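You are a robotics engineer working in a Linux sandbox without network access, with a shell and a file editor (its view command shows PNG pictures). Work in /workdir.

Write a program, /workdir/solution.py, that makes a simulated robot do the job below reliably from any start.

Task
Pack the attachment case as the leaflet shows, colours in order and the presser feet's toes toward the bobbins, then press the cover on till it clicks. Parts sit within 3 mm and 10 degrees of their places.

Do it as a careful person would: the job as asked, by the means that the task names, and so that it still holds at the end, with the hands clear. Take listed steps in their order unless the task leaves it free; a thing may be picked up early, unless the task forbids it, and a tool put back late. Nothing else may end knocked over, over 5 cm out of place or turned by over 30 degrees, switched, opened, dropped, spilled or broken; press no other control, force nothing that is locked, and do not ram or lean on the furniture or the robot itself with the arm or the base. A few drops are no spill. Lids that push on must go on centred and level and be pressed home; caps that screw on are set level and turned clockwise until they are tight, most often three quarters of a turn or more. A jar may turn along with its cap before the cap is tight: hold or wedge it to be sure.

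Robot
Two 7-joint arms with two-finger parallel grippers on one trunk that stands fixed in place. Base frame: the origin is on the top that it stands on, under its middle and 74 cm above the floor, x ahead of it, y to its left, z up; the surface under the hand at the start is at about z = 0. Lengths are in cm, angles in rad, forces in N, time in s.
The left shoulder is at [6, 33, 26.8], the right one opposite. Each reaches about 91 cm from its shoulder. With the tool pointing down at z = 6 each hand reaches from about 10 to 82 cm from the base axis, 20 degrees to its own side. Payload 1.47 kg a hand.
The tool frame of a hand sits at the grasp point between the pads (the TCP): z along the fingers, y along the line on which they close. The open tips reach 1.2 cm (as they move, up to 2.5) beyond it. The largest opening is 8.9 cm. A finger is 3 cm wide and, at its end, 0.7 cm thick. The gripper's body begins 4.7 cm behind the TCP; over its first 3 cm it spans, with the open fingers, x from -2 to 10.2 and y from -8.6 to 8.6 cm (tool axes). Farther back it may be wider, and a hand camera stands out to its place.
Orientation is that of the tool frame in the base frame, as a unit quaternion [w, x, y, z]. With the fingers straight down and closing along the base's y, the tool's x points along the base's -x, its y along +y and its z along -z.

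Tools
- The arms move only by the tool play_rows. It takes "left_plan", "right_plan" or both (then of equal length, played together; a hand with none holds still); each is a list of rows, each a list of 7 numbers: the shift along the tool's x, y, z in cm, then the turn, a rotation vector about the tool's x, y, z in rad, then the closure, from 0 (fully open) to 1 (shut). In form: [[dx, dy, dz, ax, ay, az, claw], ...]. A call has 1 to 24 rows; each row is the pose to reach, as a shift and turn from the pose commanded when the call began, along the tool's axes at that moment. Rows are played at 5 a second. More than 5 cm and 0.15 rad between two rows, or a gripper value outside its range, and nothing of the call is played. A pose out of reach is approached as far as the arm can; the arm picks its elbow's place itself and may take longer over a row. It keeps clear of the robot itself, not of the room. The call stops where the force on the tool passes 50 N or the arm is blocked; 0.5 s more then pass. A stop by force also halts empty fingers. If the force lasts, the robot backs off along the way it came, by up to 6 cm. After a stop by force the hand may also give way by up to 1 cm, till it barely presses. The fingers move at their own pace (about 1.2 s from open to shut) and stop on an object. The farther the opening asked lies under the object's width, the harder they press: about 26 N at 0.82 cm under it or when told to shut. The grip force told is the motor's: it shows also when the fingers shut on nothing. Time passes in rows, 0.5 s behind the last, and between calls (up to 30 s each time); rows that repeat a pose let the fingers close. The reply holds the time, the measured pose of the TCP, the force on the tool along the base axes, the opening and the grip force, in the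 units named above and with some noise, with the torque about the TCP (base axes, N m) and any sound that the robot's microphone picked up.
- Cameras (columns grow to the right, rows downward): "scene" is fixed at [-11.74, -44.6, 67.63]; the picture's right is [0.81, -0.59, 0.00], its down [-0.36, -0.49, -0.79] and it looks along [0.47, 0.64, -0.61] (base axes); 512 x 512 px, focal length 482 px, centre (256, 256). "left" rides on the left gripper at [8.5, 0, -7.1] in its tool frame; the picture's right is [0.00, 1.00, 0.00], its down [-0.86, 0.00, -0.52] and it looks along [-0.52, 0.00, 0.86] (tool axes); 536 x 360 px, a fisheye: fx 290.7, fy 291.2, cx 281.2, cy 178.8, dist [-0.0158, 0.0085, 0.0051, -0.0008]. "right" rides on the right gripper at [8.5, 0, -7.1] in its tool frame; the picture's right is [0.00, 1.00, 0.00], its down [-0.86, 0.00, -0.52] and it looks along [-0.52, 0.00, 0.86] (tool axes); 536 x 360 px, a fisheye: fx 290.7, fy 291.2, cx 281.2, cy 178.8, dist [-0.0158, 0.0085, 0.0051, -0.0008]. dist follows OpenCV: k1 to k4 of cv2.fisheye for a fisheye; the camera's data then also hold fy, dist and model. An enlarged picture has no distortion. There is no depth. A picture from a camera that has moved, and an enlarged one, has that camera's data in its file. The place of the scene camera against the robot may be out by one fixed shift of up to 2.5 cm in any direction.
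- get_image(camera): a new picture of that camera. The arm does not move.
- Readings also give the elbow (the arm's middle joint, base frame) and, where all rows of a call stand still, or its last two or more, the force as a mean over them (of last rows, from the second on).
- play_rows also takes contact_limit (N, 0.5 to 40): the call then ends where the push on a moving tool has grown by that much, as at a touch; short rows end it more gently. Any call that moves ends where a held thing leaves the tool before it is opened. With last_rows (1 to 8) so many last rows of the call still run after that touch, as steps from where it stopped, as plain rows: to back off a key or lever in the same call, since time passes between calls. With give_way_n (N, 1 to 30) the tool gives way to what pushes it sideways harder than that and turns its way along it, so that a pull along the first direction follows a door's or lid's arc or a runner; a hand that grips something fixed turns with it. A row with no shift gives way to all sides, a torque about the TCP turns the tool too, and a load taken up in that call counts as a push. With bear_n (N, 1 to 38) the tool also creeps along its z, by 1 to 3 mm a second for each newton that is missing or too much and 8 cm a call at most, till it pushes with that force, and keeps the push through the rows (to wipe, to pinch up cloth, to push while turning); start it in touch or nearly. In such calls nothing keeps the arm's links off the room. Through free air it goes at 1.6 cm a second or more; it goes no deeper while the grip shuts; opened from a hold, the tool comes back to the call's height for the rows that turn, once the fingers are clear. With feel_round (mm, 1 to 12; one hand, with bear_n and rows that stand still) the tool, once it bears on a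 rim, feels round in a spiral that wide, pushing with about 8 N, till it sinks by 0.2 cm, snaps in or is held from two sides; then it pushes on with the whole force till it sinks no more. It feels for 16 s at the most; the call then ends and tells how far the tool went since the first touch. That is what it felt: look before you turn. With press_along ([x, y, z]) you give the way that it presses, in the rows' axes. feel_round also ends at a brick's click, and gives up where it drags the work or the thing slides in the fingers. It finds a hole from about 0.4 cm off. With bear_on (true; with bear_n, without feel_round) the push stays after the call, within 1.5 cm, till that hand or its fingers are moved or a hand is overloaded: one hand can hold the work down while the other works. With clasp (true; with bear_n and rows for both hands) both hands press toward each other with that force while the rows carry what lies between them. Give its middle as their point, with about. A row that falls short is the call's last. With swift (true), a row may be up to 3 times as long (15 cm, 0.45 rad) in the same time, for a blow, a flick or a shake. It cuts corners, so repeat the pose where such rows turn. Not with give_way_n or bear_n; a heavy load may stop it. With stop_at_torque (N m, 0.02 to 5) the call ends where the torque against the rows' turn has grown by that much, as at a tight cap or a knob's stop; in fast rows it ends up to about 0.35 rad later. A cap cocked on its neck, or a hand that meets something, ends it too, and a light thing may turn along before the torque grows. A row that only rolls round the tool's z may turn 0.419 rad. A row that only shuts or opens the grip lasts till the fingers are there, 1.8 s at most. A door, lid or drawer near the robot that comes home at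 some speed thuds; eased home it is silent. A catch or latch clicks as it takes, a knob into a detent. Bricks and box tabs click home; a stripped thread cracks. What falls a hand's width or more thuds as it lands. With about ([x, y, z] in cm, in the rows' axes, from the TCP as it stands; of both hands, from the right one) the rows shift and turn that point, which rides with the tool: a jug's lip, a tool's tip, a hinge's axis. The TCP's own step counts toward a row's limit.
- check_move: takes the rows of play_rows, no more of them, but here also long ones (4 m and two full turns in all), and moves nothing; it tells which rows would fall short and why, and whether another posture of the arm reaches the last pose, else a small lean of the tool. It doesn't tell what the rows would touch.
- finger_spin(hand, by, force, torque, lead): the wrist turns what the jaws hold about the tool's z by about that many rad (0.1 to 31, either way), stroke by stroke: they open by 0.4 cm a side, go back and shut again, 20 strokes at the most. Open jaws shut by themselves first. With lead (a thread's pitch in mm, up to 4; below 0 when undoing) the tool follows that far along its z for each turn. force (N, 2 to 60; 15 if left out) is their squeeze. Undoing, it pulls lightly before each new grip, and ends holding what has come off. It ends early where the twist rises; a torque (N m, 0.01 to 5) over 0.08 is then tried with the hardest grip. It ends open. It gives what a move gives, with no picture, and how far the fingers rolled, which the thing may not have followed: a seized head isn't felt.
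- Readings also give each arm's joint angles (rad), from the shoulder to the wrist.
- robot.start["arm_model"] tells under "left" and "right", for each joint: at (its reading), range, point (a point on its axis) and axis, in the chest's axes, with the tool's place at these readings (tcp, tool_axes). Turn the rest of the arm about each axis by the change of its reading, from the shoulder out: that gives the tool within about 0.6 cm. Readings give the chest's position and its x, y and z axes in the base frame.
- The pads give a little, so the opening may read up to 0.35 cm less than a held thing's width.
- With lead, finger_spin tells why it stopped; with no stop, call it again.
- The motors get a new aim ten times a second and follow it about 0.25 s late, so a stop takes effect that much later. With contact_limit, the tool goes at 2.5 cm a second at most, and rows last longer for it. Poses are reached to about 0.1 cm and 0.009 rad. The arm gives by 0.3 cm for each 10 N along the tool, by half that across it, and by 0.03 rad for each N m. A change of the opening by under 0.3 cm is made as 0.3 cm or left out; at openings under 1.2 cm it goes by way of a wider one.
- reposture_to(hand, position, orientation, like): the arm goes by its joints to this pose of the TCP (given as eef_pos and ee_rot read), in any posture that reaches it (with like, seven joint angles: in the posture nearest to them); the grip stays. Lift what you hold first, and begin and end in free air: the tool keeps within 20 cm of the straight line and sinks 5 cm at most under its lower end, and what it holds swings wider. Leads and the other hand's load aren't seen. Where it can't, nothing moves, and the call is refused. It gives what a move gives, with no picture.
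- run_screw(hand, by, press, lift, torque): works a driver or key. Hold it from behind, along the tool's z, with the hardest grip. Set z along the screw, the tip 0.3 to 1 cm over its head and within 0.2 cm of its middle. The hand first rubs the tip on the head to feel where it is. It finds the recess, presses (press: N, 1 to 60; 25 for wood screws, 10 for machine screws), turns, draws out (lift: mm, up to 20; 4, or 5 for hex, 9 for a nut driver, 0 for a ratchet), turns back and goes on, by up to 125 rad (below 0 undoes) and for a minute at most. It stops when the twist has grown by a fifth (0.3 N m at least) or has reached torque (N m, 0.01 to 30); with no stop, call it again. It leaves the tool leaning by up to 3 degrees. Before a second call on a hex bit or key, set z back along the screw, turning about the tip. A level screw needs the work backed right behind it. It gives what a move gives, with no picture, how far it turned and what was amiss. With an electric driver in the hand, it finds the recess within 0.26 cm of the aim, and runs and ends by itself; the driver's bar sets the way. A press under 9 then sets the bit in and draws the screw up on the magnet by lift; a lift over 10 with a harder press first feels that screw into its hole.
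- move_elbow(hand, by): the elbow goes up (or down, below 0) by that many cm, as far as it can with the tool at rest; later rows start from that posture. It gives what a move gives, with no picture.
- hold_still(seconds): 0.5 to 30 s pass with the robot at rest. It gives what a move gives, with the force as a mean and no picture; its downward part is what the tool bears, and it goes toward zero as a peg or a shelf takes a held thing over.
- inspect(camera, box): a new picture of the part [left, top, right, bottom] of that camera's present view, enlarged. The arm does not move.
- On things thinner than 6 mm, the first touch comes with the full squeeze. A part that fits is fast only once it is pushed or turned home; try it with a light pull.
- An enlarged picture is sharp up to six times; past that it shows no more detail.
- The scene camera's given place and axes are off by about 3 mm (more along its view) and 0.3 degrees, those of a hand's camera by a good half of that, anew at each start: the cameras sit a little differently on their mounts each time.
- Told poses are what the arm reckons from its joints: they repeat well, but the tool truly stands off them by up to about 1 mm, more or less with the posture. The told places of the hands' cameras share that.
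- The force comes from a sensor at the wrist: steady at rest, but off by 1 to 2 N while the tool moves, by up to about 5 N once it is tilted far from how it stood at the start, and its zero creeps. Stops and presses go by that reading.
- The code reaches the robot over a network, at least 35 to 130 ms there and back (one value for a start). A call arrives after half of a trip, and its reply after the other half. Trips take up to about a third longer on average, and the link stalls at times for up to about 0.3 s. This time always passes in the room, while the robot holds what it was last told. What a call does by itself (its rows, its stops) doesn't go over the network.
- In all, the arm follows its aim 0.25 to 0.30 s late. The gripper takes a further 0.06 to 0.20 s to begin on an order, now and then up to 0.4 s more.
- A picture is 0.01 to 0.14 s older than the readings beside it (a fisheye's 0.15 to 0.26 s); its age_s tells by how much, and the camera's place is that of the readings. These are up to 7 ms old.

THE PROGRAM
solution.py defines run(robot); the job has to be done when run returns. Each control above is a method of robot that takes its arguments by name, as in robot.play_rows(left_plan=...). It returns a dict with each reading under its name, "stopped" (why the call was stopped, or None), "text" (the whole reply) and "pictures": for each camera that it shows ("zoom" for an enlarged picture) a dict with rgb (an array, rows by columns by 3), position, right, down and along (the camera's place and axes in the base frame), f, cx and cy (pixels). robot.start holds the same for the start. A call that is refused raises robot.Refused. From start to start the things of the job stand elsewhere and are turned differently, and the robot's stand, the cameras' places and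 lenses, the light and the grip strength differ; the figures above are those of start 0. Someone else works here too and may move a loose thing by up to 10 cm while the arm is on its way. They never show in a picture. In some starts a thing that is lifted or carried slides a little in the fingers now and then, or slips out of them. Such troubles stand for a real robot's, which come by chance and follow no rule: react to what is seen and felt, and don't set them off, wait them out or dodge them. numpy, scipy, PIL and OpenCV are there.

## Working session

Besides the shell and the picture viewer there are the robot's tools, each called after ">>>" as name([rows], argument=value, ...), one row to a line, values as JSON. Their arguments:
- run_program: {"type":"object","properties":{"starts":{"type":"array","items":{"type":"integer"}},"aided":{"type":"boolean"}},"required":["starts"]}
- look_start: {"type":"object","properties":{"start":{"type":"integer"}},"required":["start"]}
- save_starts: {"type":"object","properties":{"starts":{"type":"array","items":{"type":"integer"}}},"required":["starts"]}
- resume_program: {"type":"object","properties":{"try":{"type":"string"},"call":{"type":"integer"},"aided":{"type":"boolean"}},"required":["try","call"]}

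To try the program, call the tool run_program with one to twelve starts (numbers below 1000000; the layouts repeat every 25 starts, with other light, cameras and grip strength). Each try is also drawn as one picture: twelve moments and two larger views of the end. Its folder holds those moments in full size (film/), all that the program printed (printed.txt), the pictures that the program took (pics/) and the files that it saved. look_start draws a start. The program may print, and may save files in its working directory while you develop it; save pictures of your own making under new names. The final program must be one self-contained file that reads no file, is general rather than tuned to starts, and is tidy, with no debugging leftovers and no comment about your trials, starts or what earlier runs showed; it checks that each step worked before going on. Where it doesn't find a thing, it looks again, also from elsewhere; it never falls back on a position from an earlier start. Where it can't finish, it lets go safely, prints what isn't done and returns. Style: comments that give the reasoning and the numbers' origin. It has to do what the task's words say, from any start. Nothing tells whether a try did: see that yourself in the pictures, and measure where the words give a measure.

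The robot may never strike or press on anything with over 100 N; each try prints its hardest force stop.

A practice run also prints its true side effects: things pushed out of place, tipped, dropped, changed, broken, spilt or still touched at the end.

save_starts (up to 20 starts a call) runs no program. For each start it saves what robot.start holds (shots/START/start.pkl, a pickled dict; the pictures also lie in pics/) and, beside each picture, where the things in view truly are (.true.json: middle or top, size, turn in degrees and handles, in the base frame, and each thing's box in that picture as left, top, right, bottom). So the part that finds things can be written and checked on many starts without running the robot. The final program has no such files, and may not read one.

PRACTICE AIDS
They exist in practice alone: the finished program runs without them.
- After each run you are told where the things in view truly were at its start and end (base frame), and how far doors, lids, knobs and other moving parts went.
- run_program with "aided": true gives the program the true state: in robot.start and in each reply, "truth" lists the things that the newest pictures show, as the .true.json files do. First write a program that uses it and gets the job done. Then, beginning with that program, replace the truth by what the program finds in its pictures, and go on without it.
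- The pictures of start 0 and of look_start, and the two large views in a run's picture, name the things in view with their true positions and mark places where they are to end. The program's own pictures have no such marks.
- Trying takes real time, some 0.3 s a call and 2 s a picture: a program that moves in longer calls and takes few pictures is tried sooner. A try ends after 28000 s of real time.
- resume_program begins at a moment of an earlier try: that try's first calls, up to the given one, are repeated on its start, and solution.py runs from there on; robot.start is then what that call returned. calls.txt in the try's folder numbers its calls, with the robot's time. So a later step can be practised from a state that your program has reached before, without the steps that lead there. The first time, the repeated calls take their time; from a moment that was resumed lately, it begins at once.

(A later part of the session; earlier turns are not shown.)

```bash
cd /workdir && cat src/g_scout.py
```

```text
# ----------------------------------------------------------------------------
# Keeping track of where everything is
# ----------------------------------------------------------------------------

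SURE, LIKELY = 0.6, 0.36  # merits: wrong shapes stay under the first, and few right ones under the second
NEARBY = 72  # the job's parts lie within this of the case; the winder's own bobbins, 80 cm off and more, don't


def solve_mount(sights):
    """The mount and the case's pose that suit all (tool pose, case in the camera's frame) pairs."""
    def errors(x):
        # Spreads: the mount's as described, the table's height, and one sight's scatter.
        terms = [x[:3] / 0.4, x[3:6] / 0.004, x[8:9] / 0.05]
        for tool, seen in sights:
            off = inverse(upright(*x[6:])) @ tool @ MOUNT @ pose(x[:3], x[3:6]) @ seen
            terms += [off[:3, 3] / 0.025, turn_of(off) / 0.0025]
        return np.concatenate(terms)

    case = sights[-1][0] @ MOUNT @ sights[-1][1]
    x = least_squares(errors, [0] * 6 + [*case[:2, 3], 0, yaw_of(case)], loss="soft_l1").x
    log("mount", len(sights), x, errors(x)[7:].reshape(-1, 6).std(0))  # DBG
    return MOUNT @ pose(x[:3], x[3:6]), upright(*x[6:])


class Scout:
    def __init__(self, arms):
        self.arms = arms
        self.parts, self.cover = job_parts(), job_cover()
        self.case = job_case(self.parts)
        self.room = Room(arms, [self.case, self.cover, *self.parts])
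        self.untouched = True  # until then all parts stand as they were laid out

    def missing(self, least=SURE):
        return [thing for thing in self.room.things if thing.merit < least]

    def on_case(self, point, margin=0.0):
        if self.case.T is None:
            return False
        return within(*apply(inverse(self.case.T), point)[:2], 21 + 2 * margin, 14.6 + 2 * margin)

    def covered(self):
        """Whether the cover lies on the case, or may have fallen there; its corners are 13 cm from its middle."""
        # With one edge on the case's base, its middle is 0.5 cm up.
        if self.cover.T is not None:
            return self.cover.T[2, 3] > 0.3 and self.on_case(self.cover.place, 13)
        return self.cover.last_seen is not None and self.on_case(self.cover.last_seen, 13)

    def seat_for(self, part, like):
        return part.aligned(self.case.T @ part.seat, like)

    def off_seat(self, part, T):
        """How far the farthest corner of a part at T is from its place."""
        return norm(apply(T, part.body.hull) - apply(self.seat_for(part, T), part.body.hull)).max()

    def screened(self, view, part, point):
        """The view, knowing what hides a part at a point. The cover hides nothing."""
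        others = self.room.loose([part, self.cover])
        view.screens[1:] = [(body, T) for body, T in others if body.distance(apply(inverse(T), point)) < 6]
        return view

    # --- places to look from

    def activate(self, arm):
        """Readies an arm for close work."""
        self.room.park(self.room.other(arm))
        arm.parked = False
        if not arm.calibrated and self.case.T is not None and not self.covered():
            self.calibrate(arm)

    def visit(self, lookouts):
        """Goes to one after another of those (arm, pose) pairs that it can reach, and yields the arm."""
        for arm, T in lookouts:
            if self.room.posture(arm, T) is None:
                continue
            # The other arm is sent aside only if that would open a way.
            if self.room.other(arm).parked or self.room.way_to(arm, T, alone=True):
                self.activate(arm)
                if self.room.travel(arm, T):
                    yield arm

    def by_turn(self):
        return sorted(self.arms, key=lambda arm: arm.parked)

    def around(self, point, distance):
        """Lookouts on a point from all sides: up to 25 degrees aslant or, by a wall, more so and farther off."""
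        rings = ((0.1, 0.5), 1), ((-0.2, 0.85), 1), ((0.1, -0.3, 0.95), 1.5)
        for (tilts, far), arm in product(rings, self.by_turn()):
            for tilt, twist in product(tilts, (1.0, -1.0, 2.4, -2.4, 0, 2.85, -2.85)):
                T = arm.aimed(point, twist, tilt, far * distance)
                if self.room.in_sight(point + 0.5 * EZ, apply(T, MOUNT[:3, 3])):
                    yield arm, T

    def overview(self):
        """With a tilt of 0.3 a picture from up high spans about 1 m by 60 cm; three turns fill the circle."""
        stands = (34, 23), (44, 4), (24, 8), (50, 24), (32, 46)
        return [(arm, hand_pose((x, arm.side * y, HIGH), yaw, 0.3))
                for (x, y), arm, yaw in product(stands, self.arms[::-1], (PI, PI / 2, -PI / 2))]

    # --- looking for what is missing

    def survey(self):
        """The first look round, with both hands up high: it finds the walls, the leaflet and the things."""
        charts, zoomed, lookouts = [], [], self.overview()
        hemmed_in = [arm for arm in self.arms if not self.find_wall(arm)]
        for arm in self.arms:
            if self.room.steer(arm, hand_pose((*arm.T[:2, 3], HIGH), PI, 0.2), TALL + 3):
                charts.append(self.take_in(arm, zoomed))
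        while True:
            # Each look may have shown more room to turn in.
            hemmed_in = [arm for arm in hemmed_in if not self.find_wall(arm)]
            # Four looks at the least, and one from each side, show what is behind tall things.
            unseen = {-1, 1} - {np.sign(chart.view.eye[1]) for chart in charts if abs(chart.view.eye[1]) > 18}
            wanting = len(charts) < 4 or (len(charts) < 8 and (unseen or not self.room.leaflet))
            if not wanting and not self.missing(SURE if len(charts) < 7 else LIKELY):
                break
            lookouts.sort(key=lambda lookout: lookout[0].side not in unseen or abs(lookout[1][1, 3]) < 20)
            arm = self.go_to_first(lookouts)
            if arm is None:
                break
            charts.append(self.take_in(arm, zoomed))
            if 4 <= len(charts) <= 8 and self.case.T is not None:
                # It stands by the case. Walls are as pale as paper, and the winder has a leaflet too.
                points = charts[0].points
                by_case = (self.room.within_walls(points) > 0) & (norm(points - self.case.place) < 45)
                score, T = spot_leaflet(charts, by_case)
                self.room.leaflet = [(leaflet_body(), T)] if score > 0.62 else []
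                log("leaflet", score, T[:2, 3], np.degrees(yaw_of(T)))  # DBG
        for thing in self.missing(LIKELY):
            thing.lose()
        log("survey", len(charts), self.room.low, self.room.high, *["\n   %s %.2f %s" % (t.name, t.merit, None if t.T is None else (t.T[:3, 3].round(2), round(np.degrees(yaw_of(t.T))))) for t in self.room.things])  # DBG
        for thing in self.room.things:
            thing.merit = float(thing.T is not None)
        # Seen from above at a slant, a known thing hides up to 7 cm of table round it.
        self.room.bare |= heights_of(self.room.fixed() + self.room.loose(), 7) > 0
        self.room.mark_clutter()
        self.untouched = False

    def find_wall(self, arm):
        """Looks out to the arm's own side, from where it is or from nearer the middle; returns whether it could."""
        for x, y in (arm.T[:2, 3], (40, 20 * arm.side), (34, 12 * arm.side)):
            if self.room.steer(arm, hand_pose((x, y, HIGH), arm.side * PI / 2), TALL + 3):
                self.room.widen(Chart(arm.look()))
                log("walls", arm.name, self.room.low, self.room.high)  # DBG
                return True
        return False

    def go_to_first(self, lookouts):
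        """Goes, up high, to the first lookout that it can and strikes that off; returns the arm, or None."""
        for i, (arm, T) in enumerate(lookouts):
            if self.room.travel(arm, T, TALL + 3):
                return lookouts.pop(i)[0]
        return None

    def search(self, thing):
        """Looks for a thing round where it was last, then everywhere; returns whether it was found."""
        if thing is self.cover and self.covered() and self.study_cover():
            return True
        if thing in self.parts and thing.last_seen is not None and self.on_case(thing.last_seen):
            # A part that fills its own pocket doesn't stand out as a stray.
            views = self.close_looks(thing, apply(self.case.T @ thing.seat, thing.middle))
            score, T = self.by_seat(thing, views) if views else (0, None)
            if score:
                self.note(thing, T)
                return True
        near = [] if thing.last_seen is None else self.around(thing.last_seen * (1, 1, 0), 30)
        rest = [lookout for arm in self.by_turn() for lookout in self.overview() if lookout[0] is arm]
        zoomed = []
        for lookouts, most in ((near, 4), (rest, None)):
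            for arm in islice(self.visit(lookouts), most):
                self.look_round(arm, zoomed)
                if thing.T is not None:
                    return True
        return False

    def look_round(self, arm, zoomed):
        """Takes in a picture, and has a close look at each part that turned up in it."""
        self.take_in(arm, zoomed)
        self.room.mark_clutter()
        for part in self.missing():
            if part.T is not None:
                self.study(part)

    def take_in(self, arm, zoomed):
        """Finds what is missing in one picture, with an enlarged one of each find; returns its chart."""
        tag("survey")  # DBG
        view = arm.look()
        table, chart = Chart(view), Chart(view, 0.8)
        self.room.take_in(table)
        for part in self.parts:
            if part.T is not None and not self.untouched and not part.packed and chart.empty_at(part.place):
                log("gone", part.name)  # DBG
                part.lose()
        specks = self.look_at_case(arm, view)
        self.look_at_cover(arm, view)
        known = [thing for thing in self.room.things if thing not in self.missing()]
        specks = chart.specks([(thing.body, thing.T) for thing in known]) + specks
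        for speck in specks if self.case.T is not None else ():
            wanted = [part for part in self.missing() if part in self.parts]
            if (wanted and norm(speck - self.case.place) < NEARBY and self.room.in_sight(speck, view.eye)
                    and sum(norm(speck - point) < 2.5 for point in zoomed) < 3):
                zoomed.append(speck)
                self.identify(arm, speck, wanted)
        return table

    def identify(self, arm, speck, wanted):
        """Tells which part a speck is. Parts that are known to be elsewhere compete too: they look much alike."""
        tag(("speck", speck))  # DBG
        view = arm.zoom(speck, 4.5)
        if not self.untouched:
            self.screened(view, None, speck)
        floor = FOAM_TOP * self.on_case(speck)
        near = norm(np.indices(view.image.shape[1::-1]).T - view.pixels(speck)) < 1.5 * view.scale_at(speck)
        # Of two parts with one name, the one that is less sure gets the find.
        kinds = {part.name: part for part in sorted(self.parts, key=lambda p: p.merit, reverse=True)}.values()
        kinds = [part for part in kinds if hued(view, part.hue)[near].mean() > 0.06]
        finds = [(*locate(part, view, upright(*speck[:2], floor), 2.0), part) for part in kinds]
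        if not self.untouched:
            finds += [(*tumbled(part, [view], speck, floor), part) for part in kinds if part in wanted]
        log("speck", speck, *["%s %.2f" % (f[2].name, f[0]) for f in finds])  # DBG
        score, T, part = max(finds, key=first, default=(0, None, None))
        if part not in wanted:
            return
        # Any grey corner fits bare metal fairly well, so a weak fit counts only for a colour or where it is expected.
        expected = self.untouched or (part.last_seen is not None and norm(speck - part.last_seen) < 20)
        if score < (LIKELY / 2 if expected or part.hue is not None else SURE - 0.05):
            return
        # As laid out the parts stand apart; fallen ones may lie against each other.
        middle, apart = apply(T, part.middle), 2 if self.untouched else 0.8
        rivals = [p for p in self.parts if p.T is not None and norm(p.place - middle) < apart]
        if score > max(p.merit for p in [part, *rivals]):
            for rival in rivals:
                rival.lose()
            # Once parts may have tumbled, one picture from afar is not enough to be sure.
            part.T, part.merit = T, score if self.untouched else score * SURE

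    def study(self, part):
        """Two close looks from different sides tell how a part lies, and whether that is in its seat."""
        near, rough, floor = part.place, part.T, FOAM_TOP * self.on_case(part.place)
        tag(("study", part.name, part.T))  # DBG
        views = self.close_looks(part, near)
        # With no lookout in reach, the find from afar has to do.
        score, T = tumbled(part, views, near, floor, [rough]) if views else (part.merit / SURE, rough)
        part.lose()
        if floor and views:
            score, T = max((score, T), self.by_seat(part, views), key=first)
        if views and score < 0.7:
            # With so many more poses to choose from, some fit better by chance; hence the handicap.
            propped = tumbled(part, views, near, floor, propped=True)
            score, T = propped if propped[0] > score + 0.08 else (score, T)
        if part.on_peg and T[2, 2] < 0:
            T = turned(T, apply(T, part.middle), PI * T[:3, 0])
        log("study", part.name, len(views), "%.2f" % score, "at", apply(T, part.middle), "lean %.2f" % lean_of(T), "lowest %.2f" % part.shape.lowest(T))  # DBG
        if score > (0.45 if len(views) > 1 else SURE):
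            self.note(part, T)

    def close_looks(self, part, point):
        return [self.screened(arm.zoom(point, 4), part, point) for arm in islice(self.visit(self.around(point, 21)), 2)]

    def note(self, part, T):
        """Takes a fitted pose for true. The table's height is known better than a fit tells it."""
        points = apply(T, part.body.skin(0.4))
        borne = any(distances(body, points).min() < 0.5 for body in self.room.fixed() + self.room.loose([part]))
        if abs(part.shape.lowest(T)) < (0.25 if borne else 0.7):
            level = upright(*apply(T, part.middle)[:2], part.middle[2], yaw_of(T)) @ pose(-part.middle)
            T = level if lean_of(T) < 0.12 else shifted(T, -part.shape.lowest(T) * EZ)
        part.packed = self.is_seated(part, T)
        part.T, part.merit = self.case.T @ part.seat if part.packed else T, 1.0

    def is_seated(self, part, T):
        # The task allows 3 mm; on the rim, a corner is 3.5 mm up.
        return self.case.T is not None and self.off_seat(part, T) < 0.27

    def by_seat(self, part, views):
        """Merit and pose of a part that is in its seat or rides on its rim; the merit is 0 unless that is sure."""
        seat = self.case.T @ part.seat
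        # The freer fit has to be clearly better.
        fits = [(0.08, fit(part.shape, seat, views, (0.06, 0.06, 0.02, 0.005, 0.005, 0.03), 0.1)),
                (0, fit(part.shape, seat, views, (0.2, 0.2, 0.2, 0.1, 0.1, 0.15), 0.2))]
        score, T = max(((bonus + joint_merit(part, T, views), T) for bonus, T in fits), key=first)
        log("in seat", part.name, views[0].n, "%.2f %.2f" % (score, self.off_seat(part, T)))  # DBG
        return score * (score > SURE), T

    def in_seat(self, part, view):
        """Whether one picture shows a part in its seat; if so, it counts as packed."""
        score, T = self.by_seat(part, [self.screened(view, part, part.place)])
        if score and self.is_seated(part, T):
            self.note(part, T)
            return True
        return False

    def see_again(self, arm, part):
        """A close look just before the grip: the part's exact pose, or None if it is not there."""
        if part is self.cover:
            return self.fit_cover(arm, part.T)
        tag(("pick", part.name, part.T))  # DBG
        view = self.screened(arm.zoom(part.place, 4), part, part.place)
        score, T = locate(part, view, part.T, 1.5)
        log("pick fit", view.n, "%.2f" % score, (T - part.T)[:3, 3], round(wrap(yaw_of(T) - yaw_of(part.T)), 2))  # DBG
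        # A part that was told from afar may be one of its like; on the case it has had a close look already.
        doubtful = score < 0.7 and part.standing and not self.on_case(part.place)
        rivals = [p for p in self.parts if doubtful and p.hue == part.hue and p.name != part.name]
        if score < 0.4 or any(locate(rival, view, part.T, 1.5)[0] > score + 0.1 for rival in rivals):
            return None
        return part.aligned(T, part.T) if part.standing else T

    # --- the case and the cover

    def set_case(self, T):
        self.case.T, self.case.merit = T, 1.0
        for thing in self.room.things:
            if thing.packed:
                thing.T = T @ thing.seat

    def fit_case(self, view, rough, least=0.4, exact=False):
        """Whether a picture shows the case within about 1 cm of rough; if so, its pose is taken from it.

        For exact work its height and tilt are free to take up the errors of arm and camera, and packed parts,
        which have play, don't count. Else they do: from afar or through the cover, a full case's outline is faint.
        """
        if exact:
            view.screens += [(part.body, rough @ part.seat) for part in self.parts if part.packed]
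        level = upright(*rough[:2, 3], 0, yaw_of(rough))
        score, T = refine(case_shape(self.parts, not exact), level, view, 0.06, not exact)
        log("case fit", view.n, "%.2f" % score, T[:3, 3], turn_of(T @ pose(turn=PI / 2 * EZ)))  # DBG
        if score > least:
            self.set_case(T)
        return score > least

    def find_case(self, arm, view):
        """Whether the case shows anywhere in a whole picture."""
        score, rough = spot_case(view, self.parts)
        log("spot case", score, rough[:2, 3])  # DBG
        # With parts in their seats its two ends look alike from afar.
        return score > 0.3 and any(self.fit_case(arm.zoom(rough[:3, 3], 14), T, 0.55, exact=self.untouched)
                                   for T in (rough, rough @ pose(turn=PI * EZ)))

    def look_at_case(self, arm, view):
        """Makes sure of the case's place if it is in the picture; returns where strays lie on it."""
        if self.case.T is None:
            self.find_case(arm, view)
        if self.case.T is None or self.untouched or self.covered():
            return []
        if view.sees(apply(self.case.T, self.case.body.hull)).mean() < 0.95:
            return []
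        tag("case")  # DBG
        close = arm.zoom(self.case.place, 13)
        if self.fit_case(close, self.case.T):
            return strays(close, self.case.T, self.parts)
        if not self.find_case(arm, view):
            self.case.lose()
        return []

    def fit_cover(self, arm, rough):
        """The cover's exact pose if it is within about 1 cm of rough, else None."""
        tag("cover")  # DBG
        score, T = refine(self.cover.shape, rough, arm.zoom(apply(rough, 5 * EZ), 14), 0.12)
        log("cover fit", "%.2f" % score, T[:3, 3], turn_of(T))  # DBG
        return T if score > 0.5 else None

    def look_at_cover(self, arm, view):
        """Finds the cover if it stands on the table; from afar its height is less sure than the table's."""
        if self.cover.T is None:
            score, rough = spot_cover(view)
            T = self.fit_cover(arm, rough) if score > 0.5 else None
            if T is not None:
                self.cover.T, self.cover.merit = upright(*T[:2, 3], 0, yaw_of(T)), 1.0

    def study_cover(self):
        """Whether two looks show how the cover lies round where it was last."""
        near = self.cover.last_seen * (1, 1, 0) + 7 * EZ
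        tag(("study cover", near))  # DBG
        views = [arm.zoom(near, 17) for arm in islice(self.visit(self.around(near, 30)), 2)]
        score, T = fallen_cover(self.cover, views, near) if len(views) == 2 else (0, None)
        log("study cover", [v.n for v in views], "%.2f" % score, T is not None and (T[:3, 3], T[:3, 2], yaw_of(T)))  # DBG
        if score > 0.5:
            self.cover.T, self.cover.merit = T, 1.0
        return score > 0.5

    def calibrate(self, arm):
        """Finds how the camera sits on its mount: seen from all round, the case must stay in one place."""
        tag("cal")  # DBG
        sights, way = [], -np.sign(arm.twist(arm.T))
        for twist, tilt, distance in ((-2.2, 0.5, 26), (-1.1, 0.1, 22), (0, 0.5, 20), (1.1, 0.1, 28), (2.2, 0.4, 23)):
            # A case that is far off or very near is in reach only with another tilt.
            poses = (arm.aimed(self.case.place, way * twist, t, distance) for t in (tilt, -0.15, 0.9))
            if any(self.room.travel(arm, T) for T in poses):
                view = arm.zoom(self.case.place, 13)
                if not self.fit_case(view, self.case.T, exact=True):
                    self.case.lose()
                    raise Mishap("the case is not where it was")
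                sights.append((arm.T, inverse(view.camera) @ self.case.T))
        arm.calibrated = True
        if len(sights) >= 2:
            arm.mount, T = solve_mount(sights)
            self.set_case(T)

    def review(self):
        """Makes sure that all parts are still in their seats; one that two looks don't show there is studied."""
        doubtful = list(self.parts)
        tag("review")  # DBG
        for arm in islice(self.visit(self.around(self.case.place, 23)), 2):
            view = arm.zoom(self.case.place, 13)
            if not self.fit_case(view, self.case.T):
                self.case.lose()
                raise Mishap("the case is not where it was")
            doubtful = [part for part in doubtful if not self.in_seat(part, view)]
            if not doubtful:
                break
        for part in doubtful:
            self.study(part)
```

```bash
cd /workdir && cat src/h_plan.py
```

```text
# ----------------------------------------------------------------------------
# Choosing an arm, a grip and a way
# ----------------------------------------------------------------------------

SPARES = (1.4, 0.7)  # by how much the jaws are wider than a part when they take it; the second in tight places
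LOOSE = 0.6  # and when they let go of it in its seat
HOVER = 4.5  # the hand looks from this far back before it takes something
TILTS = (-0.5, 0.95)  # beyond these the camera, or the wrist, comes within 2 cm of the fingertips' level
LOW = 2.0  # things are carried this high over the table: clear of the case, yet with little to fall

# tool: the tool's pose in the part's frame. put: the hand's tilt when it sets the part down.
Grip = namedtuple("Grip", "cost tool width put spare", defaults=SPARES[:1])
Plan = namedtuple("Plan", "arm part grip goal")


def own_grips(part, tilts=(0,)):
    """The grips on a part's own holds, each in a list of its own. Into its seat it goes with an upright one."""
    for (rank, (direction, width)), tilt in product(enumerate(part.holds), tilts):
        # A finger's end is taken for a square of 3 cm whose lowest corner is at the pinch's height.
        middle = part.pinch + 1.5 * (np.cos(tilt) + abs(np.sin(tilt))) * EZ
        for yaw in np.arange(12) * PI / 6 if direction is None else (direction - PI / 2, direction + PI / 2):
            tool = hand_pose(middle, yaw, tilt) @ pose((-part.shown, 0, 1.5 - tip_reach(width)))
            yield [Grip(3 * rank + 8 * abs(tilt), tool, width, tilt)]


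def closing_lines(part):
    """The directions, square to a part's faces and not far from level, in which the jaws can close on it."""
    x, y, z = part.T[:3, :3].T
    if not part.round:
        lines = [x, y, z]
    elif abs(z[2]) > 0.95:
        lines = [np.cos(angle) * x + np.sin(angle) * y for angle in np.arange(6) * PI / 6]
    else:
        lines = [unit(np.cross(z, EZ)), z]
    # Of three square directions, one is always within 0.62 rad of level.
    return [sign * line for line in lines if abs(line[2]) < np.sin(0.62) for sign in (1, -1)]


def pinched(points):
    """Width, middle and a cost for how poorly the jaws would hold; None if they wouldn't.

    The points are a part's, in the tool's axes from between the fingertips.
    """
    inside = np.minimum(1.5 - abs(points[:, 0]), -points[:, 2])
    swept, held = points[inside > -0.1], points[inside > 0.15]
    if not len(held):
        return None
    # The widest place has to lie well within the pads and on both sides alike, or the part is squeezed out.
    low, high = swept[:, 1].min(), swept[:, 1].max()
    sides = [{*map(tuple, np.rint(held[abs(held[:, 1] - y) < 0.04, ::2] / 0.25))} for y in (low, high)]
    patch = np.array([*sides[0] & sides[1]]) * 0.25
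    if len(patch) < 3 or not 0.7 < high - low < OPEN - SPARES[0]:
        return None
    # The fingertips are rounded, and ride off what is less than about 5 mm between them.
    return high - low, (low + high) / 2, 12 / len(patch) + 30 * max(0.5 + patch[:, 1].min(), 0)


def table_grips(part):
    """Grips with which a part, however it lies, can be set down elsewhere and as near upright as may be.

    For each way of turning the hand they come as a list. The wrist tips the part about the
    line on which the jaws close; from near upright it then drops onto its base by itself.
    """
    skin = apply(part.T, part.body.skin(0.12))
    heights = {part.body.lowest(part.T) + z for z in (0.2, 0.5, 0.8, 1.2)}
    fingers = gripper_shape(2.0)
    for line, tilt in product(closing_lines(part), (0, 0.45, 0.9, TILTS[0])):
        jaws = upright(0, 0, 0, np.arctan2(-line[0], line[1])) @ pose(turn=np.arcsin(line[2]) * EX)
        R = jaws @ pose(turn=(PI + tilt) * EY)
        ups = [sign * R[:3, :3].T @ part.T[:3, 2] for sign in ((1, -1) if part.on_peg else (1,))]
        puts = [np.clip(np.arctan2(up[0], -up[2]), *TILTS) for up in ups]
        askew, put = min((np.arccos(np.clip(up @ (np.sin(t), 0, -np.cos(t)), -1, 1)), t) for up, t in zip(ups, puts))
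        corner = fingers.lowest(R @ pose((0, 0, -tip_reach(2.0))))
        grips = []
        for height, aside in product(heights, np.arange(-2, 2.1, 0.5)):
            tips = shifted(R, part.place * (1, 1, 0) + aside * unit(np.cross(line, EZ)) + (height - corner) * EZ)
            if patch := pinched(apply(inverse(tips), skin)):
                width, middle, weak = patch
                tool = inverse(part.T) @ tips @ pose((0, middle, -tip_reach(width)))
                grip = Grip(0, tool, width, put)
                fall = part.body.lowest(put_down(part, grip, np.zeros(3), 0))
                if gripper_shape(width + SPARES[0]).lowest(part.T @ tool) > 0.1:
                    cost = weak + 8 * askew + 2 * abs(tilt) + 8 * abs(line[2]) + 3 * fall + 0.3 * abs(aside)
                    grips.append(grip._replace(cost=cost))
        yield grips


def put_down(part, grip, place, yaw):
    """The part's pose over a place when it, or a fingertip, just touches the table."""
    tool = hand_pose((0, 0, 0), yaw, grip.put)
    T = tool @ inverse(grip.tool)
    lowest = min(part.body.lowest(T), gripper_shape(grip.width).lowest(tool))
    return shifted(T, place - apply(T, part.middle) * (1, 1, 0) - lowest * EZ)


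def load_points(part, grip):
    """Points on the hand and what it holds, in the tool frame."""
    return np.vstack([hand_points(round(grip.width, 1), 1.0), apply(inverse(grip.tool), part.body.skin(0.8))])


def lifted(tool):
    """Where a carry starts and ends: 1.2 cm up, and farther back if the hand leans to get under something."""
    return shifted(backed(tool, 3 * (PI - lean_of(tool))), 1.2 * EZ)


class Planner:
    def __init__(self, scout):
        self.scout, self.room = scout, scout.room

    def crowding(self, tool, gap, but):
        """A cost for little room round the hand on its way in; infinite under 1.2 mm."""
        points = hand_points(round(gap, 1), 0.4)
        free = self.room.clearances(np.vstack([apply(backed(tool, cm), points) for cm in (0, HOVER / 2, HOVER)]), but)
        return np.inf if free.min() < 0.12 else 6 * (np.maximum(1.2 - free, 0) ** 2).sum()

    def strain(self, arm, tool):
        """A cost for a wrist near its stop and an arm near its limits, 17 and 71 cm from shoulder to wrist.

        Within 24 cm of the other shoulder the wrist is hemmed in, too: the elbow can't swing there.
        """
        twist, wrist = abs(arm.twist(tool)), apply(tool, -24.7 * EZ)
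        reach, across = norm(wrist - arm.shoulder), norm(wrist - self.room.other(arm).shoulder)
        if twist > 2.9 or not 17 < reach < 71:
            return np.inf
        return 4 * max(twist - 2, 0) ** 2 + 0.3 * max(26 - reach, reach - 60, 0) + 0.5 * max(24 - across, 0)

    def takes(self, part, grip_lists, beside):
        """(cost, arm, grip, joint angles) for the best grip of each list that there is room for, the best first."""
        takes = []
        for grips in grip_lists:
            best = Grip(np.inf, None, 0, 0)
            grips = [g._replace(cost=g.cost + 3 * i, spare=spare) for g in grips for i, spare in enumerate(SPARES)]
            for grip in sorted(grips, key=first):
                if grip.cost < best.cost:
                    cost = grip.cost + self.crowding(part.T @ grip.tool, grip.width + grip.spare, [part, *beside])
                    best = min(best, grip._replace(cost=cost), key=first)
            for arm in self.room.arms if best.cost < np.inf else ():
                take = part.T @ best.tool
                effort = self.strain(arm, take) + 0.3 * abs(arm.twist(take) - arm.twist(arm.T)) + 2 * arm.parked
                # An arm that has failed at this place is tried again only after the other, the more so with that grip.
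                failed = [norm(turn_of(inverse(tool) @ take)) for used, tool in part.failures() if used is arm]
                cost = best.cost + effort + sum(7 if turn < 0.4 else 2 for turn in failed)
                if cost < np.inf and (joints := self.room.posture(arm, take)) is not None:
                    takes.append((cost, arm, best, joints))
        return sorted(takes, key=first)

    def gives(self, arm, part, grip, goals):
        """(cost, plan) for each of the (cost, goal) pairs at which the arm can let go."""
        for cost, goal in goals:
            give = goal @ grip.tool
            cost += self.strain(arm, give) + 0.5 * abs(arm.twist(give) - arm.twist(part.T @ grip.tool))
            if cost < np.inf and self.room.posture(arm, give) is not None:
                cost += self.crowding(give, grip.width + LOOSE, [part, self.scout.case])
                if cost < np.inf:
                    yield cost, Plan(arm, part, grip, goal)

    def seats(self, part):
        """The (cost, goal) pairs of a part's seat: all turns in which it looks the same."""
        turns = np.arange(0, 2 * PI - 0.1, part.alike or PI / 2)
        return [(0, self.scout.case.T @ part.seat @ pose(turn=turn * EZ)) for turn in turns]

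    def free_places(self, arm, part):
        """Three places on bare table, with the most room round them, from which some arm can bring the part home."""
        def space(taken):
            return CELL * cv2.distanceTransform((~taken).astype(np.uint8), cv2.DIST_L2, 5)

        def reaches(some_arm, points):
            # Between these distances from the shoulder the hand can tilt either way.
            return abs(norm(points[..., :2] - some_arm.shoulder[:2]) - 44) < 13

        points, heights = cell_points(0), heights_of(self.room.fixed() + self.room.loose([part]), 0)
        room = np.minimum(space((heights > 0) | ~self.room.bare) - norm(part.body.bounds[1][:2]), 7)
        # The hand needs more room by tall things than by parts.
        room = np.minimum(room, np.minimum(space(heights > CLEAR), self.room.within_walls(points)) - 9)
        over_seat = apply(self.scout.case.T @ part.seat, part.pinch + 2 * EZ)
        packers = [a for a in self.room.arms if self.room.posture(a, a.over(over_seat, 0, 0)) is not None]
        worth = room - 0.05 * norm(points - part.place) - 8 * ~np.any([reaches(a, points) for a in packers], 0)
        # If it has to be moved again, its earlier places were no good.
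        worth -= 4 * sum(norm(points - stop) < 8 for stop in part.stops)
        worth[~reaches(arm, points) | (points[..., 0] < 18) | (room < 1)] = -np.inf
        places = []
        while len(places) < 3 and worth.max() > -np.inf:
            places.append(points[np.unravel_index(worth.argmax(), CELLS)])
            worth[norm(points - places[-1]) < 5] = -np.inf
        return places

    @staticmethod
    def table_goals(arm, part, grip, places):
        """(cost, goal) pairs at the places. A part that will fall over again is turned, for a better next grip."""
        goals = []
        for (rank, place), twist in product(enumerate(places), (0, 1.0, -1.0, 2.0, -2.0)):
            goal = put_down(part, grip, place, arm.bearing(pose(place)) + PI + twist)
            unturned = abs(twist - arm.twist(part.T @ grip.tool)) < 1.4
            goals.append((rank + 3 * (unturned and 0.7 < lean_of(goal) < PI - 0.7 * part.on_peg), goal))
        return goals

    def over(self, plan):
        """Where the carry ends: a seat is looked at from above what is packed round it."""
        give = plan.goal @ plan.grip.tool
        if not self.scout.on_case(plan.goal[:3, 3]):
            return lifted(give)
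        return shifted(give, (5.5 if plan.part is self.scout.cover else 3.0) * EZ)

    def carry(self, plan, take, joints, alone=False):
        """The rows from the take to over the goal, if the arm can also go down there; else None."""
        arm, part, grip, goal = plan
        rows = between(take, lifted(take), 0.7)
        joints = self.room.rollout(arm, joints, rows, alone)
        if joints is None:
            return None
        way = self.room.route(arm, rows[-1], joints, self.over(plan), load_points(part, grip), LOW, [part], alone)
        if way is None or self.room.rollout(arm, way[1], between(way[0][-1], goal @ grip.tool, 3), alone) is None:
            return None
        return rows + way[0]

    def approach(self, plan, joints):
        """The rows to where the hand looks before it takes the part, if all the plan holds and the robot agrees."""
        arm, part, grip, goal = plan
        # The other arm is sent aside only for a plan that could work.
        if not self.room.other(arm).parked and not self.carry(plan, part.T @ grip.tool, joints, alone=True):
            return None
        self.scout.activate(arm)
        take, points = part.T @ grip.tool, hand_points(round(grip.width + grip.spare, 1), 1.0)
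        onward = self.carry(plan, take, joints)
        if onward is None:
            return None
        # By a wall there may be no room to turn the hand, so the second try starts from the open.
        for retry in (False, True):
            if retry and not self.room.back_off(arm, take):
                break
            self.room.rise(arm)
            arm.raise_elbow()
            way = self.room.route(arm, arm.T, arm.joints, backed(take, HOVER), points, CLEAR, [part])
            if way and arm.would_follow(way[0], [take], onward, [goal @ grip.tool]):
                return way[0]
        return None

    def choose(self, options):
        """The best of the (cost, plan, joint angles) that holds up, with the rows to its start; or None."""
        failed = []
        for _, plan, joints in sorted(options, key=first):
            cost = _  # DBG
            # What failed twice with an arm and a grip is likely their fault; eight grips are enough for one arm.
            grips = [grip for arm, grip in failed if arm is plan.arm]
            if len(grips) < 16 and sum(grip is plan.grip for grip in grips) < 2:
                way = self.approach(plan, joints)
                log("option", plan.arm.name, plan.part.name, "cost %.1f" % cost, "w %.2f" % plan.grip.width, plan.grip.spare, "lean %.2f put %.2f" % (PI - lean_of(plan.part.T @ plan.grip.tool), plan.grip.put), "twists %.2f %.2f" % (plan.arm.twist(plan.part.T @ plan.grip.tool), plan.arm.twist(plan.goal @ plan.grip.tool)), "goal", plan.goal[:3, 3].round(1), way and len(way))  # DBG
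                if way:
                    return plan, way
                failed.append((plan.arm, plan.grip))
        return None

    def to_seat(self, part):
        # After three failures at one place it is first moved to a better one.
        takes = self.takes(part, own_grips(part), ()) if part.standing and len(part.failures()) < 3 else []
        return self.choose([(cost + more, plan, joints) for cost, arm, grip, joints in takes
                            for more, plan in self.gives(arm, part, grip, self.seats(part))])

    def to_table(self, part):
        # The cover can only be taken by its handle. Within 23 cm of a shoulder the hand has to lean for that.
        grips = own_grips(part, (0, 0.3, -0.3, 0.6, TILTS[0], 0.85)) if part is self.scout.cover else table_grips(part)
        takes, options = self.takes(part, grips, ()), []
        for arm in self.room.arms:
            places = self.free_places(arm, part)
            for cost, _, grip, joints in islice((take for take in takes if take[1] is arm), 10):
                goals = self.table_goals(arm, part, grip, places)
                options += [(cost + more, plan, joints) for more, plan in self.gives(arm, part, grip, goals)]
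        return self.choose(options)

    def in_the_way(self, part):
        """The neighbours without which the part could be taken, the nearest first."""
        if part is self.scout.cover:
            return []
        near = [p for p in self.scout.parts if p is not part and p.T is not None and norm(p.place - part.place) < 7]
        near.sort(key=lambda p: norm(p.place - part.place))
        grips = list(table_grips(part))
        return [p for p in near if self.takes(part, grips, [p])] or near
```

```bash
cd /workdir && cat src/i_job.py
```

```text
# ----------------------------------------------------------------------------
# The job
# ----------------------------------------------------------------------------

SQUEEZE = 0.8  # asked under a part's width, this gives the full 26 N
PATIENCE = 24  # steps for one thing; one that lands upside down after a slip takes about eight


class Job:
    def __init__(self, robot):
        self.arms = [Arm(robot, name) for name in ("left", "right")]
        _ST["arms"] = self.arms  # DBG
        self.scout = Scout(self.arms)
        self.room, self.planner = self.scout.room, Planner(self.scout)
        self.parts, self.cover, self.case = self.scout.parts, self.scout.cover, self.scout.case
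        self.load = None  # the plan whose part is in the hand
        self.blocked = None  # the part for which a neighbour was taken away; it has to go first
        self.reviewed = False

    def begin(self):
        tag("start")  # DBG
        for arm in self.arms:
            chart = Chart(arm.view(arm.robot.start["pictures"][arm.name]))
            arm.go(shifted(arm.T, (HIGH - arm.T[2, 3]) * EZ), 4.5)
            arm.unwind()
            self.room.allow_for(arm)
            self.room.take_in(chart)
        # The scene camera's place may be 2.5 cm out, and it looks at a slant.
        scene = self.arms[0].robot.start["pictures"]["scene"]
        camera = pose(scene["position"])
        camera[:3, :3] = np.transpose([scene["right"], scene["down"], scene["along"]])
        self.room.widen(Chart(View(scene, camera)), 7)
        self.scout.survey()

    def work(self):
        """Takes step after step, each chosen from what is known by then."""
        while (thing := self.next_thing()) is not None:
            thing.steps += 1
            try:
                self.step(thing)
            except Mishap as trouble:
                print(f"{thing.name}: {trouble}")
                log("MISHAP", thing.name, trouble)  # DBG
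                self.recover(thing)

    def next_thing(self):
        due = sorted((part for part in self.parts if not part.packed), key=lambda part: part is not self.blocked)
        due = due or [self.cover]
        if self.case.T is None:
            due = [self.case]
        return next((thing for thing in due if not thing.packed and thing.steps < PATIENCE), None)

    def step(self, thing):
        log("==", thing.name, thing.T is not None and thing.place.round(2))  # DBG
        if thing.T is None:
            self.look_for(thing)
        elif thing is self.cover and self.scout.covered():
            self.shift_cover()
        elif thing is self.cover and not self.reviewed:
            self.scout.review()
            self.reviewed = all(part.packed for part in self.parts)
        elif choice := self.planner.to_seat(thing):
            self.move(choice, self.seat)
        else:
            # No one grip does it: it lies on its side, in a tight place, or out of the packing arm's reach.
            self.move(self.planner.to_table(thing) or self.make_room(thing), self.set_down)

    def look_for(self, thing):
        if not self.scout.search(thing):
            # It may have been taken for another part, so those are looked for afresh; three rounds are enough.
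            for part in self.parts:
                if not part.packed and part.hue == thing.hue:
                    part.lose()
            thing.steps += PATIENCE // 3
            print(f"{thing.name}: it was not found")

    def shift_cover(self):
        """A cover that fell into its seat only needs pressing; else it is taken off, and the parts are checked anew."""
        choice = self.planner.to_table(self.cover) or self.make_room(self.cover)
        # With one side on the foam a corner is 0.57 cm up.
        if self.scout.off_seat(self.cover, self.cover.T) > 0.45:
            self.move(choice, self.set_down)
        elif plan := self.pick(*choice):
            self.cover.packed = self.press(plan.arm)
            if not self.cover.packed:
                raise Mishap("it does not click home")
            self.release(plan, LOOSE, 3.5)

    def make_room(self, part):
        for neighbour in self.planner.in_the_way(part):
            if choice := self.planner.to_table(neighbour):
                # It may lean on the neighbour, so it is looked at afresh.
                self.blocked = part
                part.lose()
                return choice
        part.lose()
        part.steps += PATIENCE // 8
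        raise Mishap("no arm can take it where it lies")

    def recover(self, thing):
        """Empties the hand, and looks whether things round the thing are still as they were."""
        self.reviewed = False
        for arm in self.arms:
            # One that found no way round the case tries again; more may be known of the room by now.
            arm.calibrated &= arm.mount is not MOUNT
        try:
            if self.load:
                self.put_away(self.load)
            if thing.T is not None:
                for arm in islice(self.scout.visit(self.scout.around(thing.place * (1, 1, 0), 30)), 1):
                    self.scout.look_round(arm, [])
        except Mishap as trouble:
            print(f"{thing.name}: {trouble}")
            log("MISHAP in recovery", thing.name, trouble)  # DBG

    # --- taking, carrying and setting down

    def move(self, choice, let_go):
        plan = self.pick(*choice)
        if plan:
            self.bring(plan)
            let_go(plan)

    def pick(self, plan, way):
        """Takes hold of the part; returns the plan with the grip as it came out, or None to plan anew."""
        arm, part, grip, _ = plan
        part.tries.append((part.place, arm, part.T @ grip.tool))
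        arm.asked = min(grip.width + grip.spare, OPEN)
        arm.sweep(way)
        arm.raise_elbow()
        before, T = part.T, self.scout.see_again(arm, part)
        if T is None:
            part.lose()
            raise Mishap("it is not where it was")
        part.T, take = T, T @ grip.tool
        if norm(turn_of(inverse(before) @ T)) > 0.35 or self.planner.crowding(take, arm.asked, [part]) == np.inf:
            log("replan")  # DBG
            return None
        arm.go(backed(take, HOVER - 1))
        if arm.feel(take, 0.5, 5):
            arm.go(backed(take, HOVER))
            raise Mishap("the fingers met something on their way down")
        arm.set_gap(grip.width - SQUEEZE)
        log("gripped", arm.gap, (inverse(take) @ arm.T)[:3, 3], arm.force)  # DBG
        # The pads give, so the opening reads about 1 mm under the width.
        if abs(arm.gap + 0.1 - grip.width) > 0.4:
            self.release(plan, grip.spare, HOVER)
            part.lose()
            raise Mishap("the jaws did not close on it as they should")
        part.packed = False
        self.reviewed &= part is self.cover
        # The jaws have drawn it to their middle, and square if they close on flat sides.
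        tool = grip.tool @ pose((inverse(take) @ arm.T)[:3, 3] * (1, 0, 1))
        self.load = plan._replace(grip=grip._replace(tool=tool))
        return self.load

    def loaded(self, move, *arguments):
        """Makes a move, and goes on only if the jaws are still held apart by their load."""
        arm, part, grip, _ = self.load
        try:
            return move(*arguments)
        finally:
            part.T = arm.T @ inverse(grip.tool)
            if arm.gap < grip.width - 0.6 or "left the tool" in (arm.stopped or ""):
                log("DROP", part.name, part.place, arm.gap)  # DBG
                self.load = None
                part.lose()
                arm.set_gap(grip.width + LOOSE)
                raise Mishap("it slipped out of the fingers")

    def bring(self, plan):
        way = self.planner.carry(plan, plan.arm.T, plan.arm.joints)
        if way is None:
            raise Mishap("no way was found to carry it")
        log("carry", len(way), "top %.1f" % (max(T[2, 3] for T in way) - plan.arm.T[2, 3]))  # DBG
        self.loaded(plan.arm.sweep, way)

    def release(self, plan, spare, back):
        self.load = None
        plan.arm.set_gap(plan.grip.width + spare)
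        plan.arm.go(backed(plan.arm.T, back), 1.2)

    def set_down(self, plan):
        arm, part, grip, goal = plan
        self.loaded(arm.feel, shifted(goal @ grip.tool, -0.3 * EZ), 0.2, 3)
        log("set down", (part.T - goal)[:3, 3], "lean %.2f" % lean_of(part.T), "fall %.2f" % part.body.lowest(part.T))  # DBG
        part.stops.append(part.place)
        if part.standing and abs(part.body.lowest(part.T)) < 0.3:
            part.T = upright(*part.T[:2, 3], 0, yaw_of(part.T))
        else:
            part.lose()
        self.release(plan, SPARES[0], HOVER)

    def put_away(self, plan):
        """Sets the load down on a free place or, if there is no way to one, on what is under it."""
        arm, part, grip, _ = plan
        places = self.planner.free_places(arm, part) if self.case.T is not None else []
        goals = self.planner.table_goals(arm, part, grip, places)
        for _, away in sorted(self.planner.gives(arm, part, grip, goals), key=first):
            if way := self.planner.carry(away, arm.T, arm.joints):
                self.loaded(arm.sweep, way)
                self.set_down(away)
                break
        else:
            self.loaded(arm.feel, shifted(arm.T, -part.body.lowest(part.T) * EZ), 0.3, 3)
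            self.release(plan, LOOSE, HOVER)
        # It may have sat otherwise in the fingers than was thought.
        part.lose()

    # --- into the seat

    def seat(self, plan):
        """Feels the load down into its seat, anew from a fresh look if it lands on the rim, and lets go."""
        arm, part, _, goal = plan
        on_case = inverse(self.case.T) @ self.scout.seat_for(part, goal)
        # How far above its seat a thing meets the peg's tip, the pocket's rim or, for the cover, the foam's edge.
        rim = (PEG_TOP if part.on_peg else FOAM_TOP) - part.seat[2, 3]
        nudge = 0.15 if part is self.cover else POCKET_PLAY
        # The arm's scatter alone lands it on the rim now and then; only later tries assume that the look is off.
        for x, y in ((0, 0), (0, 0), (-1, 0), (1, 0), (0, -1), (0, 1)):
            held = self.look_at_seat(plan._replace(goal=self.case.T @ on_case))
            target = self.case.T @ on_case @ inverse(held) @ pose((x * nudge, y * nudge, 0))
            if part is self.cover:
                # It is put in line while its rim is still above the oil bottle's tip.
                self.loaded(arm.go, shifted(target, 4.8 * EZ))
            self.loaded(arm.go, shifted(target, (rim + 0.3) * EZ))
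            self.loaded(arm.feel, shifted(target, -0.4 * EZ), 0.1, 2.5)
            # One picture tells the case's height to 0.5 mm, the arm knows the table's to 0.3 mm.
            short = arm.T[2, 3] - target[2, 3] + 0.7 * self.case.T[2, 3]
            log("probe", part.name, "short %.2f" % short, "side", (arm.T - target)[:2, 3], arm.force)  # DBG
            if short < rim / 2 and (part is not self.cover or self.press(arm)):
                break
            self.loaded(arm.go, self.planner.over(plan._replace(goal=self.case.T @ on_case)), 1.0)
        else:
            raise Mishap("it does not go into its seat")
        part.T = self.case.T @ on_case
        self.release(plan, LOOSE, 3.5)
        if part is self.cover:
            part.packed = True
            return
        tag(("after", part.name, part.T))  # DBG
        if not self.scout.in_seat(part, arm.zoom(part.place, 3.5)):
            self.scout.study(part)

    def look_at_seat(self, plan):
        """Finds the case, and the load's pose in the tool frame, from one stand: so the arm's errors cancel."""
        arm, part, grip, goal = plan
        tag(("seat", part.name, inverse(grip.tool)))  # DBG
        view = arm.zoom(goal[:3, 3], 14 if part is self.cover else 8)
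        view.screens.append((part.shape, part.T))
        # The cover's two tinted walls leave only about half of the case's edges to be seen.
        least, exact = (0.28, False) if part is self.cover else (0.45, True)
        if not self.scout.fit_case(view, self.case.T, least, exact):
            self.loaded(arm.go, shifted(arm.T, 12 * EZ))
            if not self.scout.find_case(arm, arm.look()):
                # Until the hand is empty, the case's last place is the best guess of what to keep off.
                self.put_away(plan)
                self.case.lose()
            raise Mishap("the case is not where it was")
        # With few of its edges in view the case's distance is unsure. The arm's own error in height is under 0.7 mm.
        ray, height = goal[:3, 3] - view.eye, self.case.T[2, 3]
        self.scout.set_case(shifted(self.case.T, (np.clip(height, -0.07, 0.07) - height) * ray / ray[2]))
        tag(("held", part.name, inverse(grip.tool)))  # DBG
        if part is not self.cover:
            view = arm.zoom(part.place, 3)
        del view.screens[1:]
        pads = arm.T @ pose((0, 0, tip_reach(grip.width) - 0.6))
        spin = 0.1 if part.round and part.alike else 0.004
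        # As gripped it can only be off along the pads; slid in them it is lower, and may be tipped. One picture
        # tells the two apart only by the size, so the second has to fit clearly better, the more so if it isn't lower.
        along, lower = (0.15, 0.08, 0.01, 0.004, 0.006, spin), (0.012, 0.08, 0.4, 0.004, 0.15, spin)
        gripped = [fit(part.shape, shifted(part.T, x * pads[:3, 0]), [view], along, 0.08, pads)
                   for x in (0, -0.12, 0.12)]
        slid = [fit(part.shape, shifted(part.T, -z * EZ), [view], lower, 0.1, pads) for z in (0, 0.2, 0.45)]
        fits = [(0, T) for T in gripped] + [(0.03 if (part.T - T)[2, 3] > 0.13 else 0.08, T) for T in slid]
        score, T = max(((support(part.shape, T, view) - handicap, T) for handicap, T in fits), key=first)
        D = inverse(pads) @ T @ inverse(part.T) @ pads  # DBG
        log("held fit", view.n, "%.2f" % score, D[:3, 3], turn_of(D))  # DBG
        # Of the cover's faint rim, which is half of its edges, little may show.
        if score < (0.38 if part is self.cover else 0.45) or lean_of(T) > 0.15:
            raise Mishap("it has turned in the fingers")
        return inverse(arm.T) @ T

    @staticmethod
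    def press(arm):
        """Whether the cover is fast after pressing."""
        arm.heard = ""
        # Push fits take up to 45 N. The arm's lag adds 7 N to a limit, so the second press passes that.
        for newtons in (28, 40):
            # The arm gives by up to 0.5 cm for each 10 N, and the fingers slide until their tips bear on the top.
            arm.feel(shifted(arm.T, -2.8 * EZ), 0.15, newtons)
            log("press", newtons, arm.T[:3, 3], arm.force, arm.heard, arm.stopped)  # DBG
            if "snap" in arm.heard or "click" in arm.heard:
                return True
        # One that was home already doesn't click. A light pull tells: the cover weighs 1 N, with the full case 7 N.
        arm.go(shifted(arm.T, 0.6 * EZ), 0.2)
        fast = arm.force[2] < -4
        log("pull", arm.force)  # DBG
        arm.feel(shifted(arm.T, -1.0 * EZ), 0.1, 2.5)
        return fast

    def finish(self):
        """Lets go of what is held, and takes both hands up and aside."""
        for arm in self.arms:
            try:
                if self.load:
                    self.put_away(self.load)
                self.room.rise(arm)
                self.room.park(arm)
            except Mishap as trouble:
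                print(f"{arm.name} arm: {trouble}")


def run(robot):
    job = Job(robot)
    try:
        job.begin()
        job.work()
    except Mishap as trouble:
        print("Given up:", trouble)
    job.finish()
    undone = [part.name for part in job.parts if not part.packed] + ["cover"] * (not job.cover.packed)
    print("Not done: " + ", ".join(undone) if undone else "All parts are packed, and the cover has clicked home.")
```

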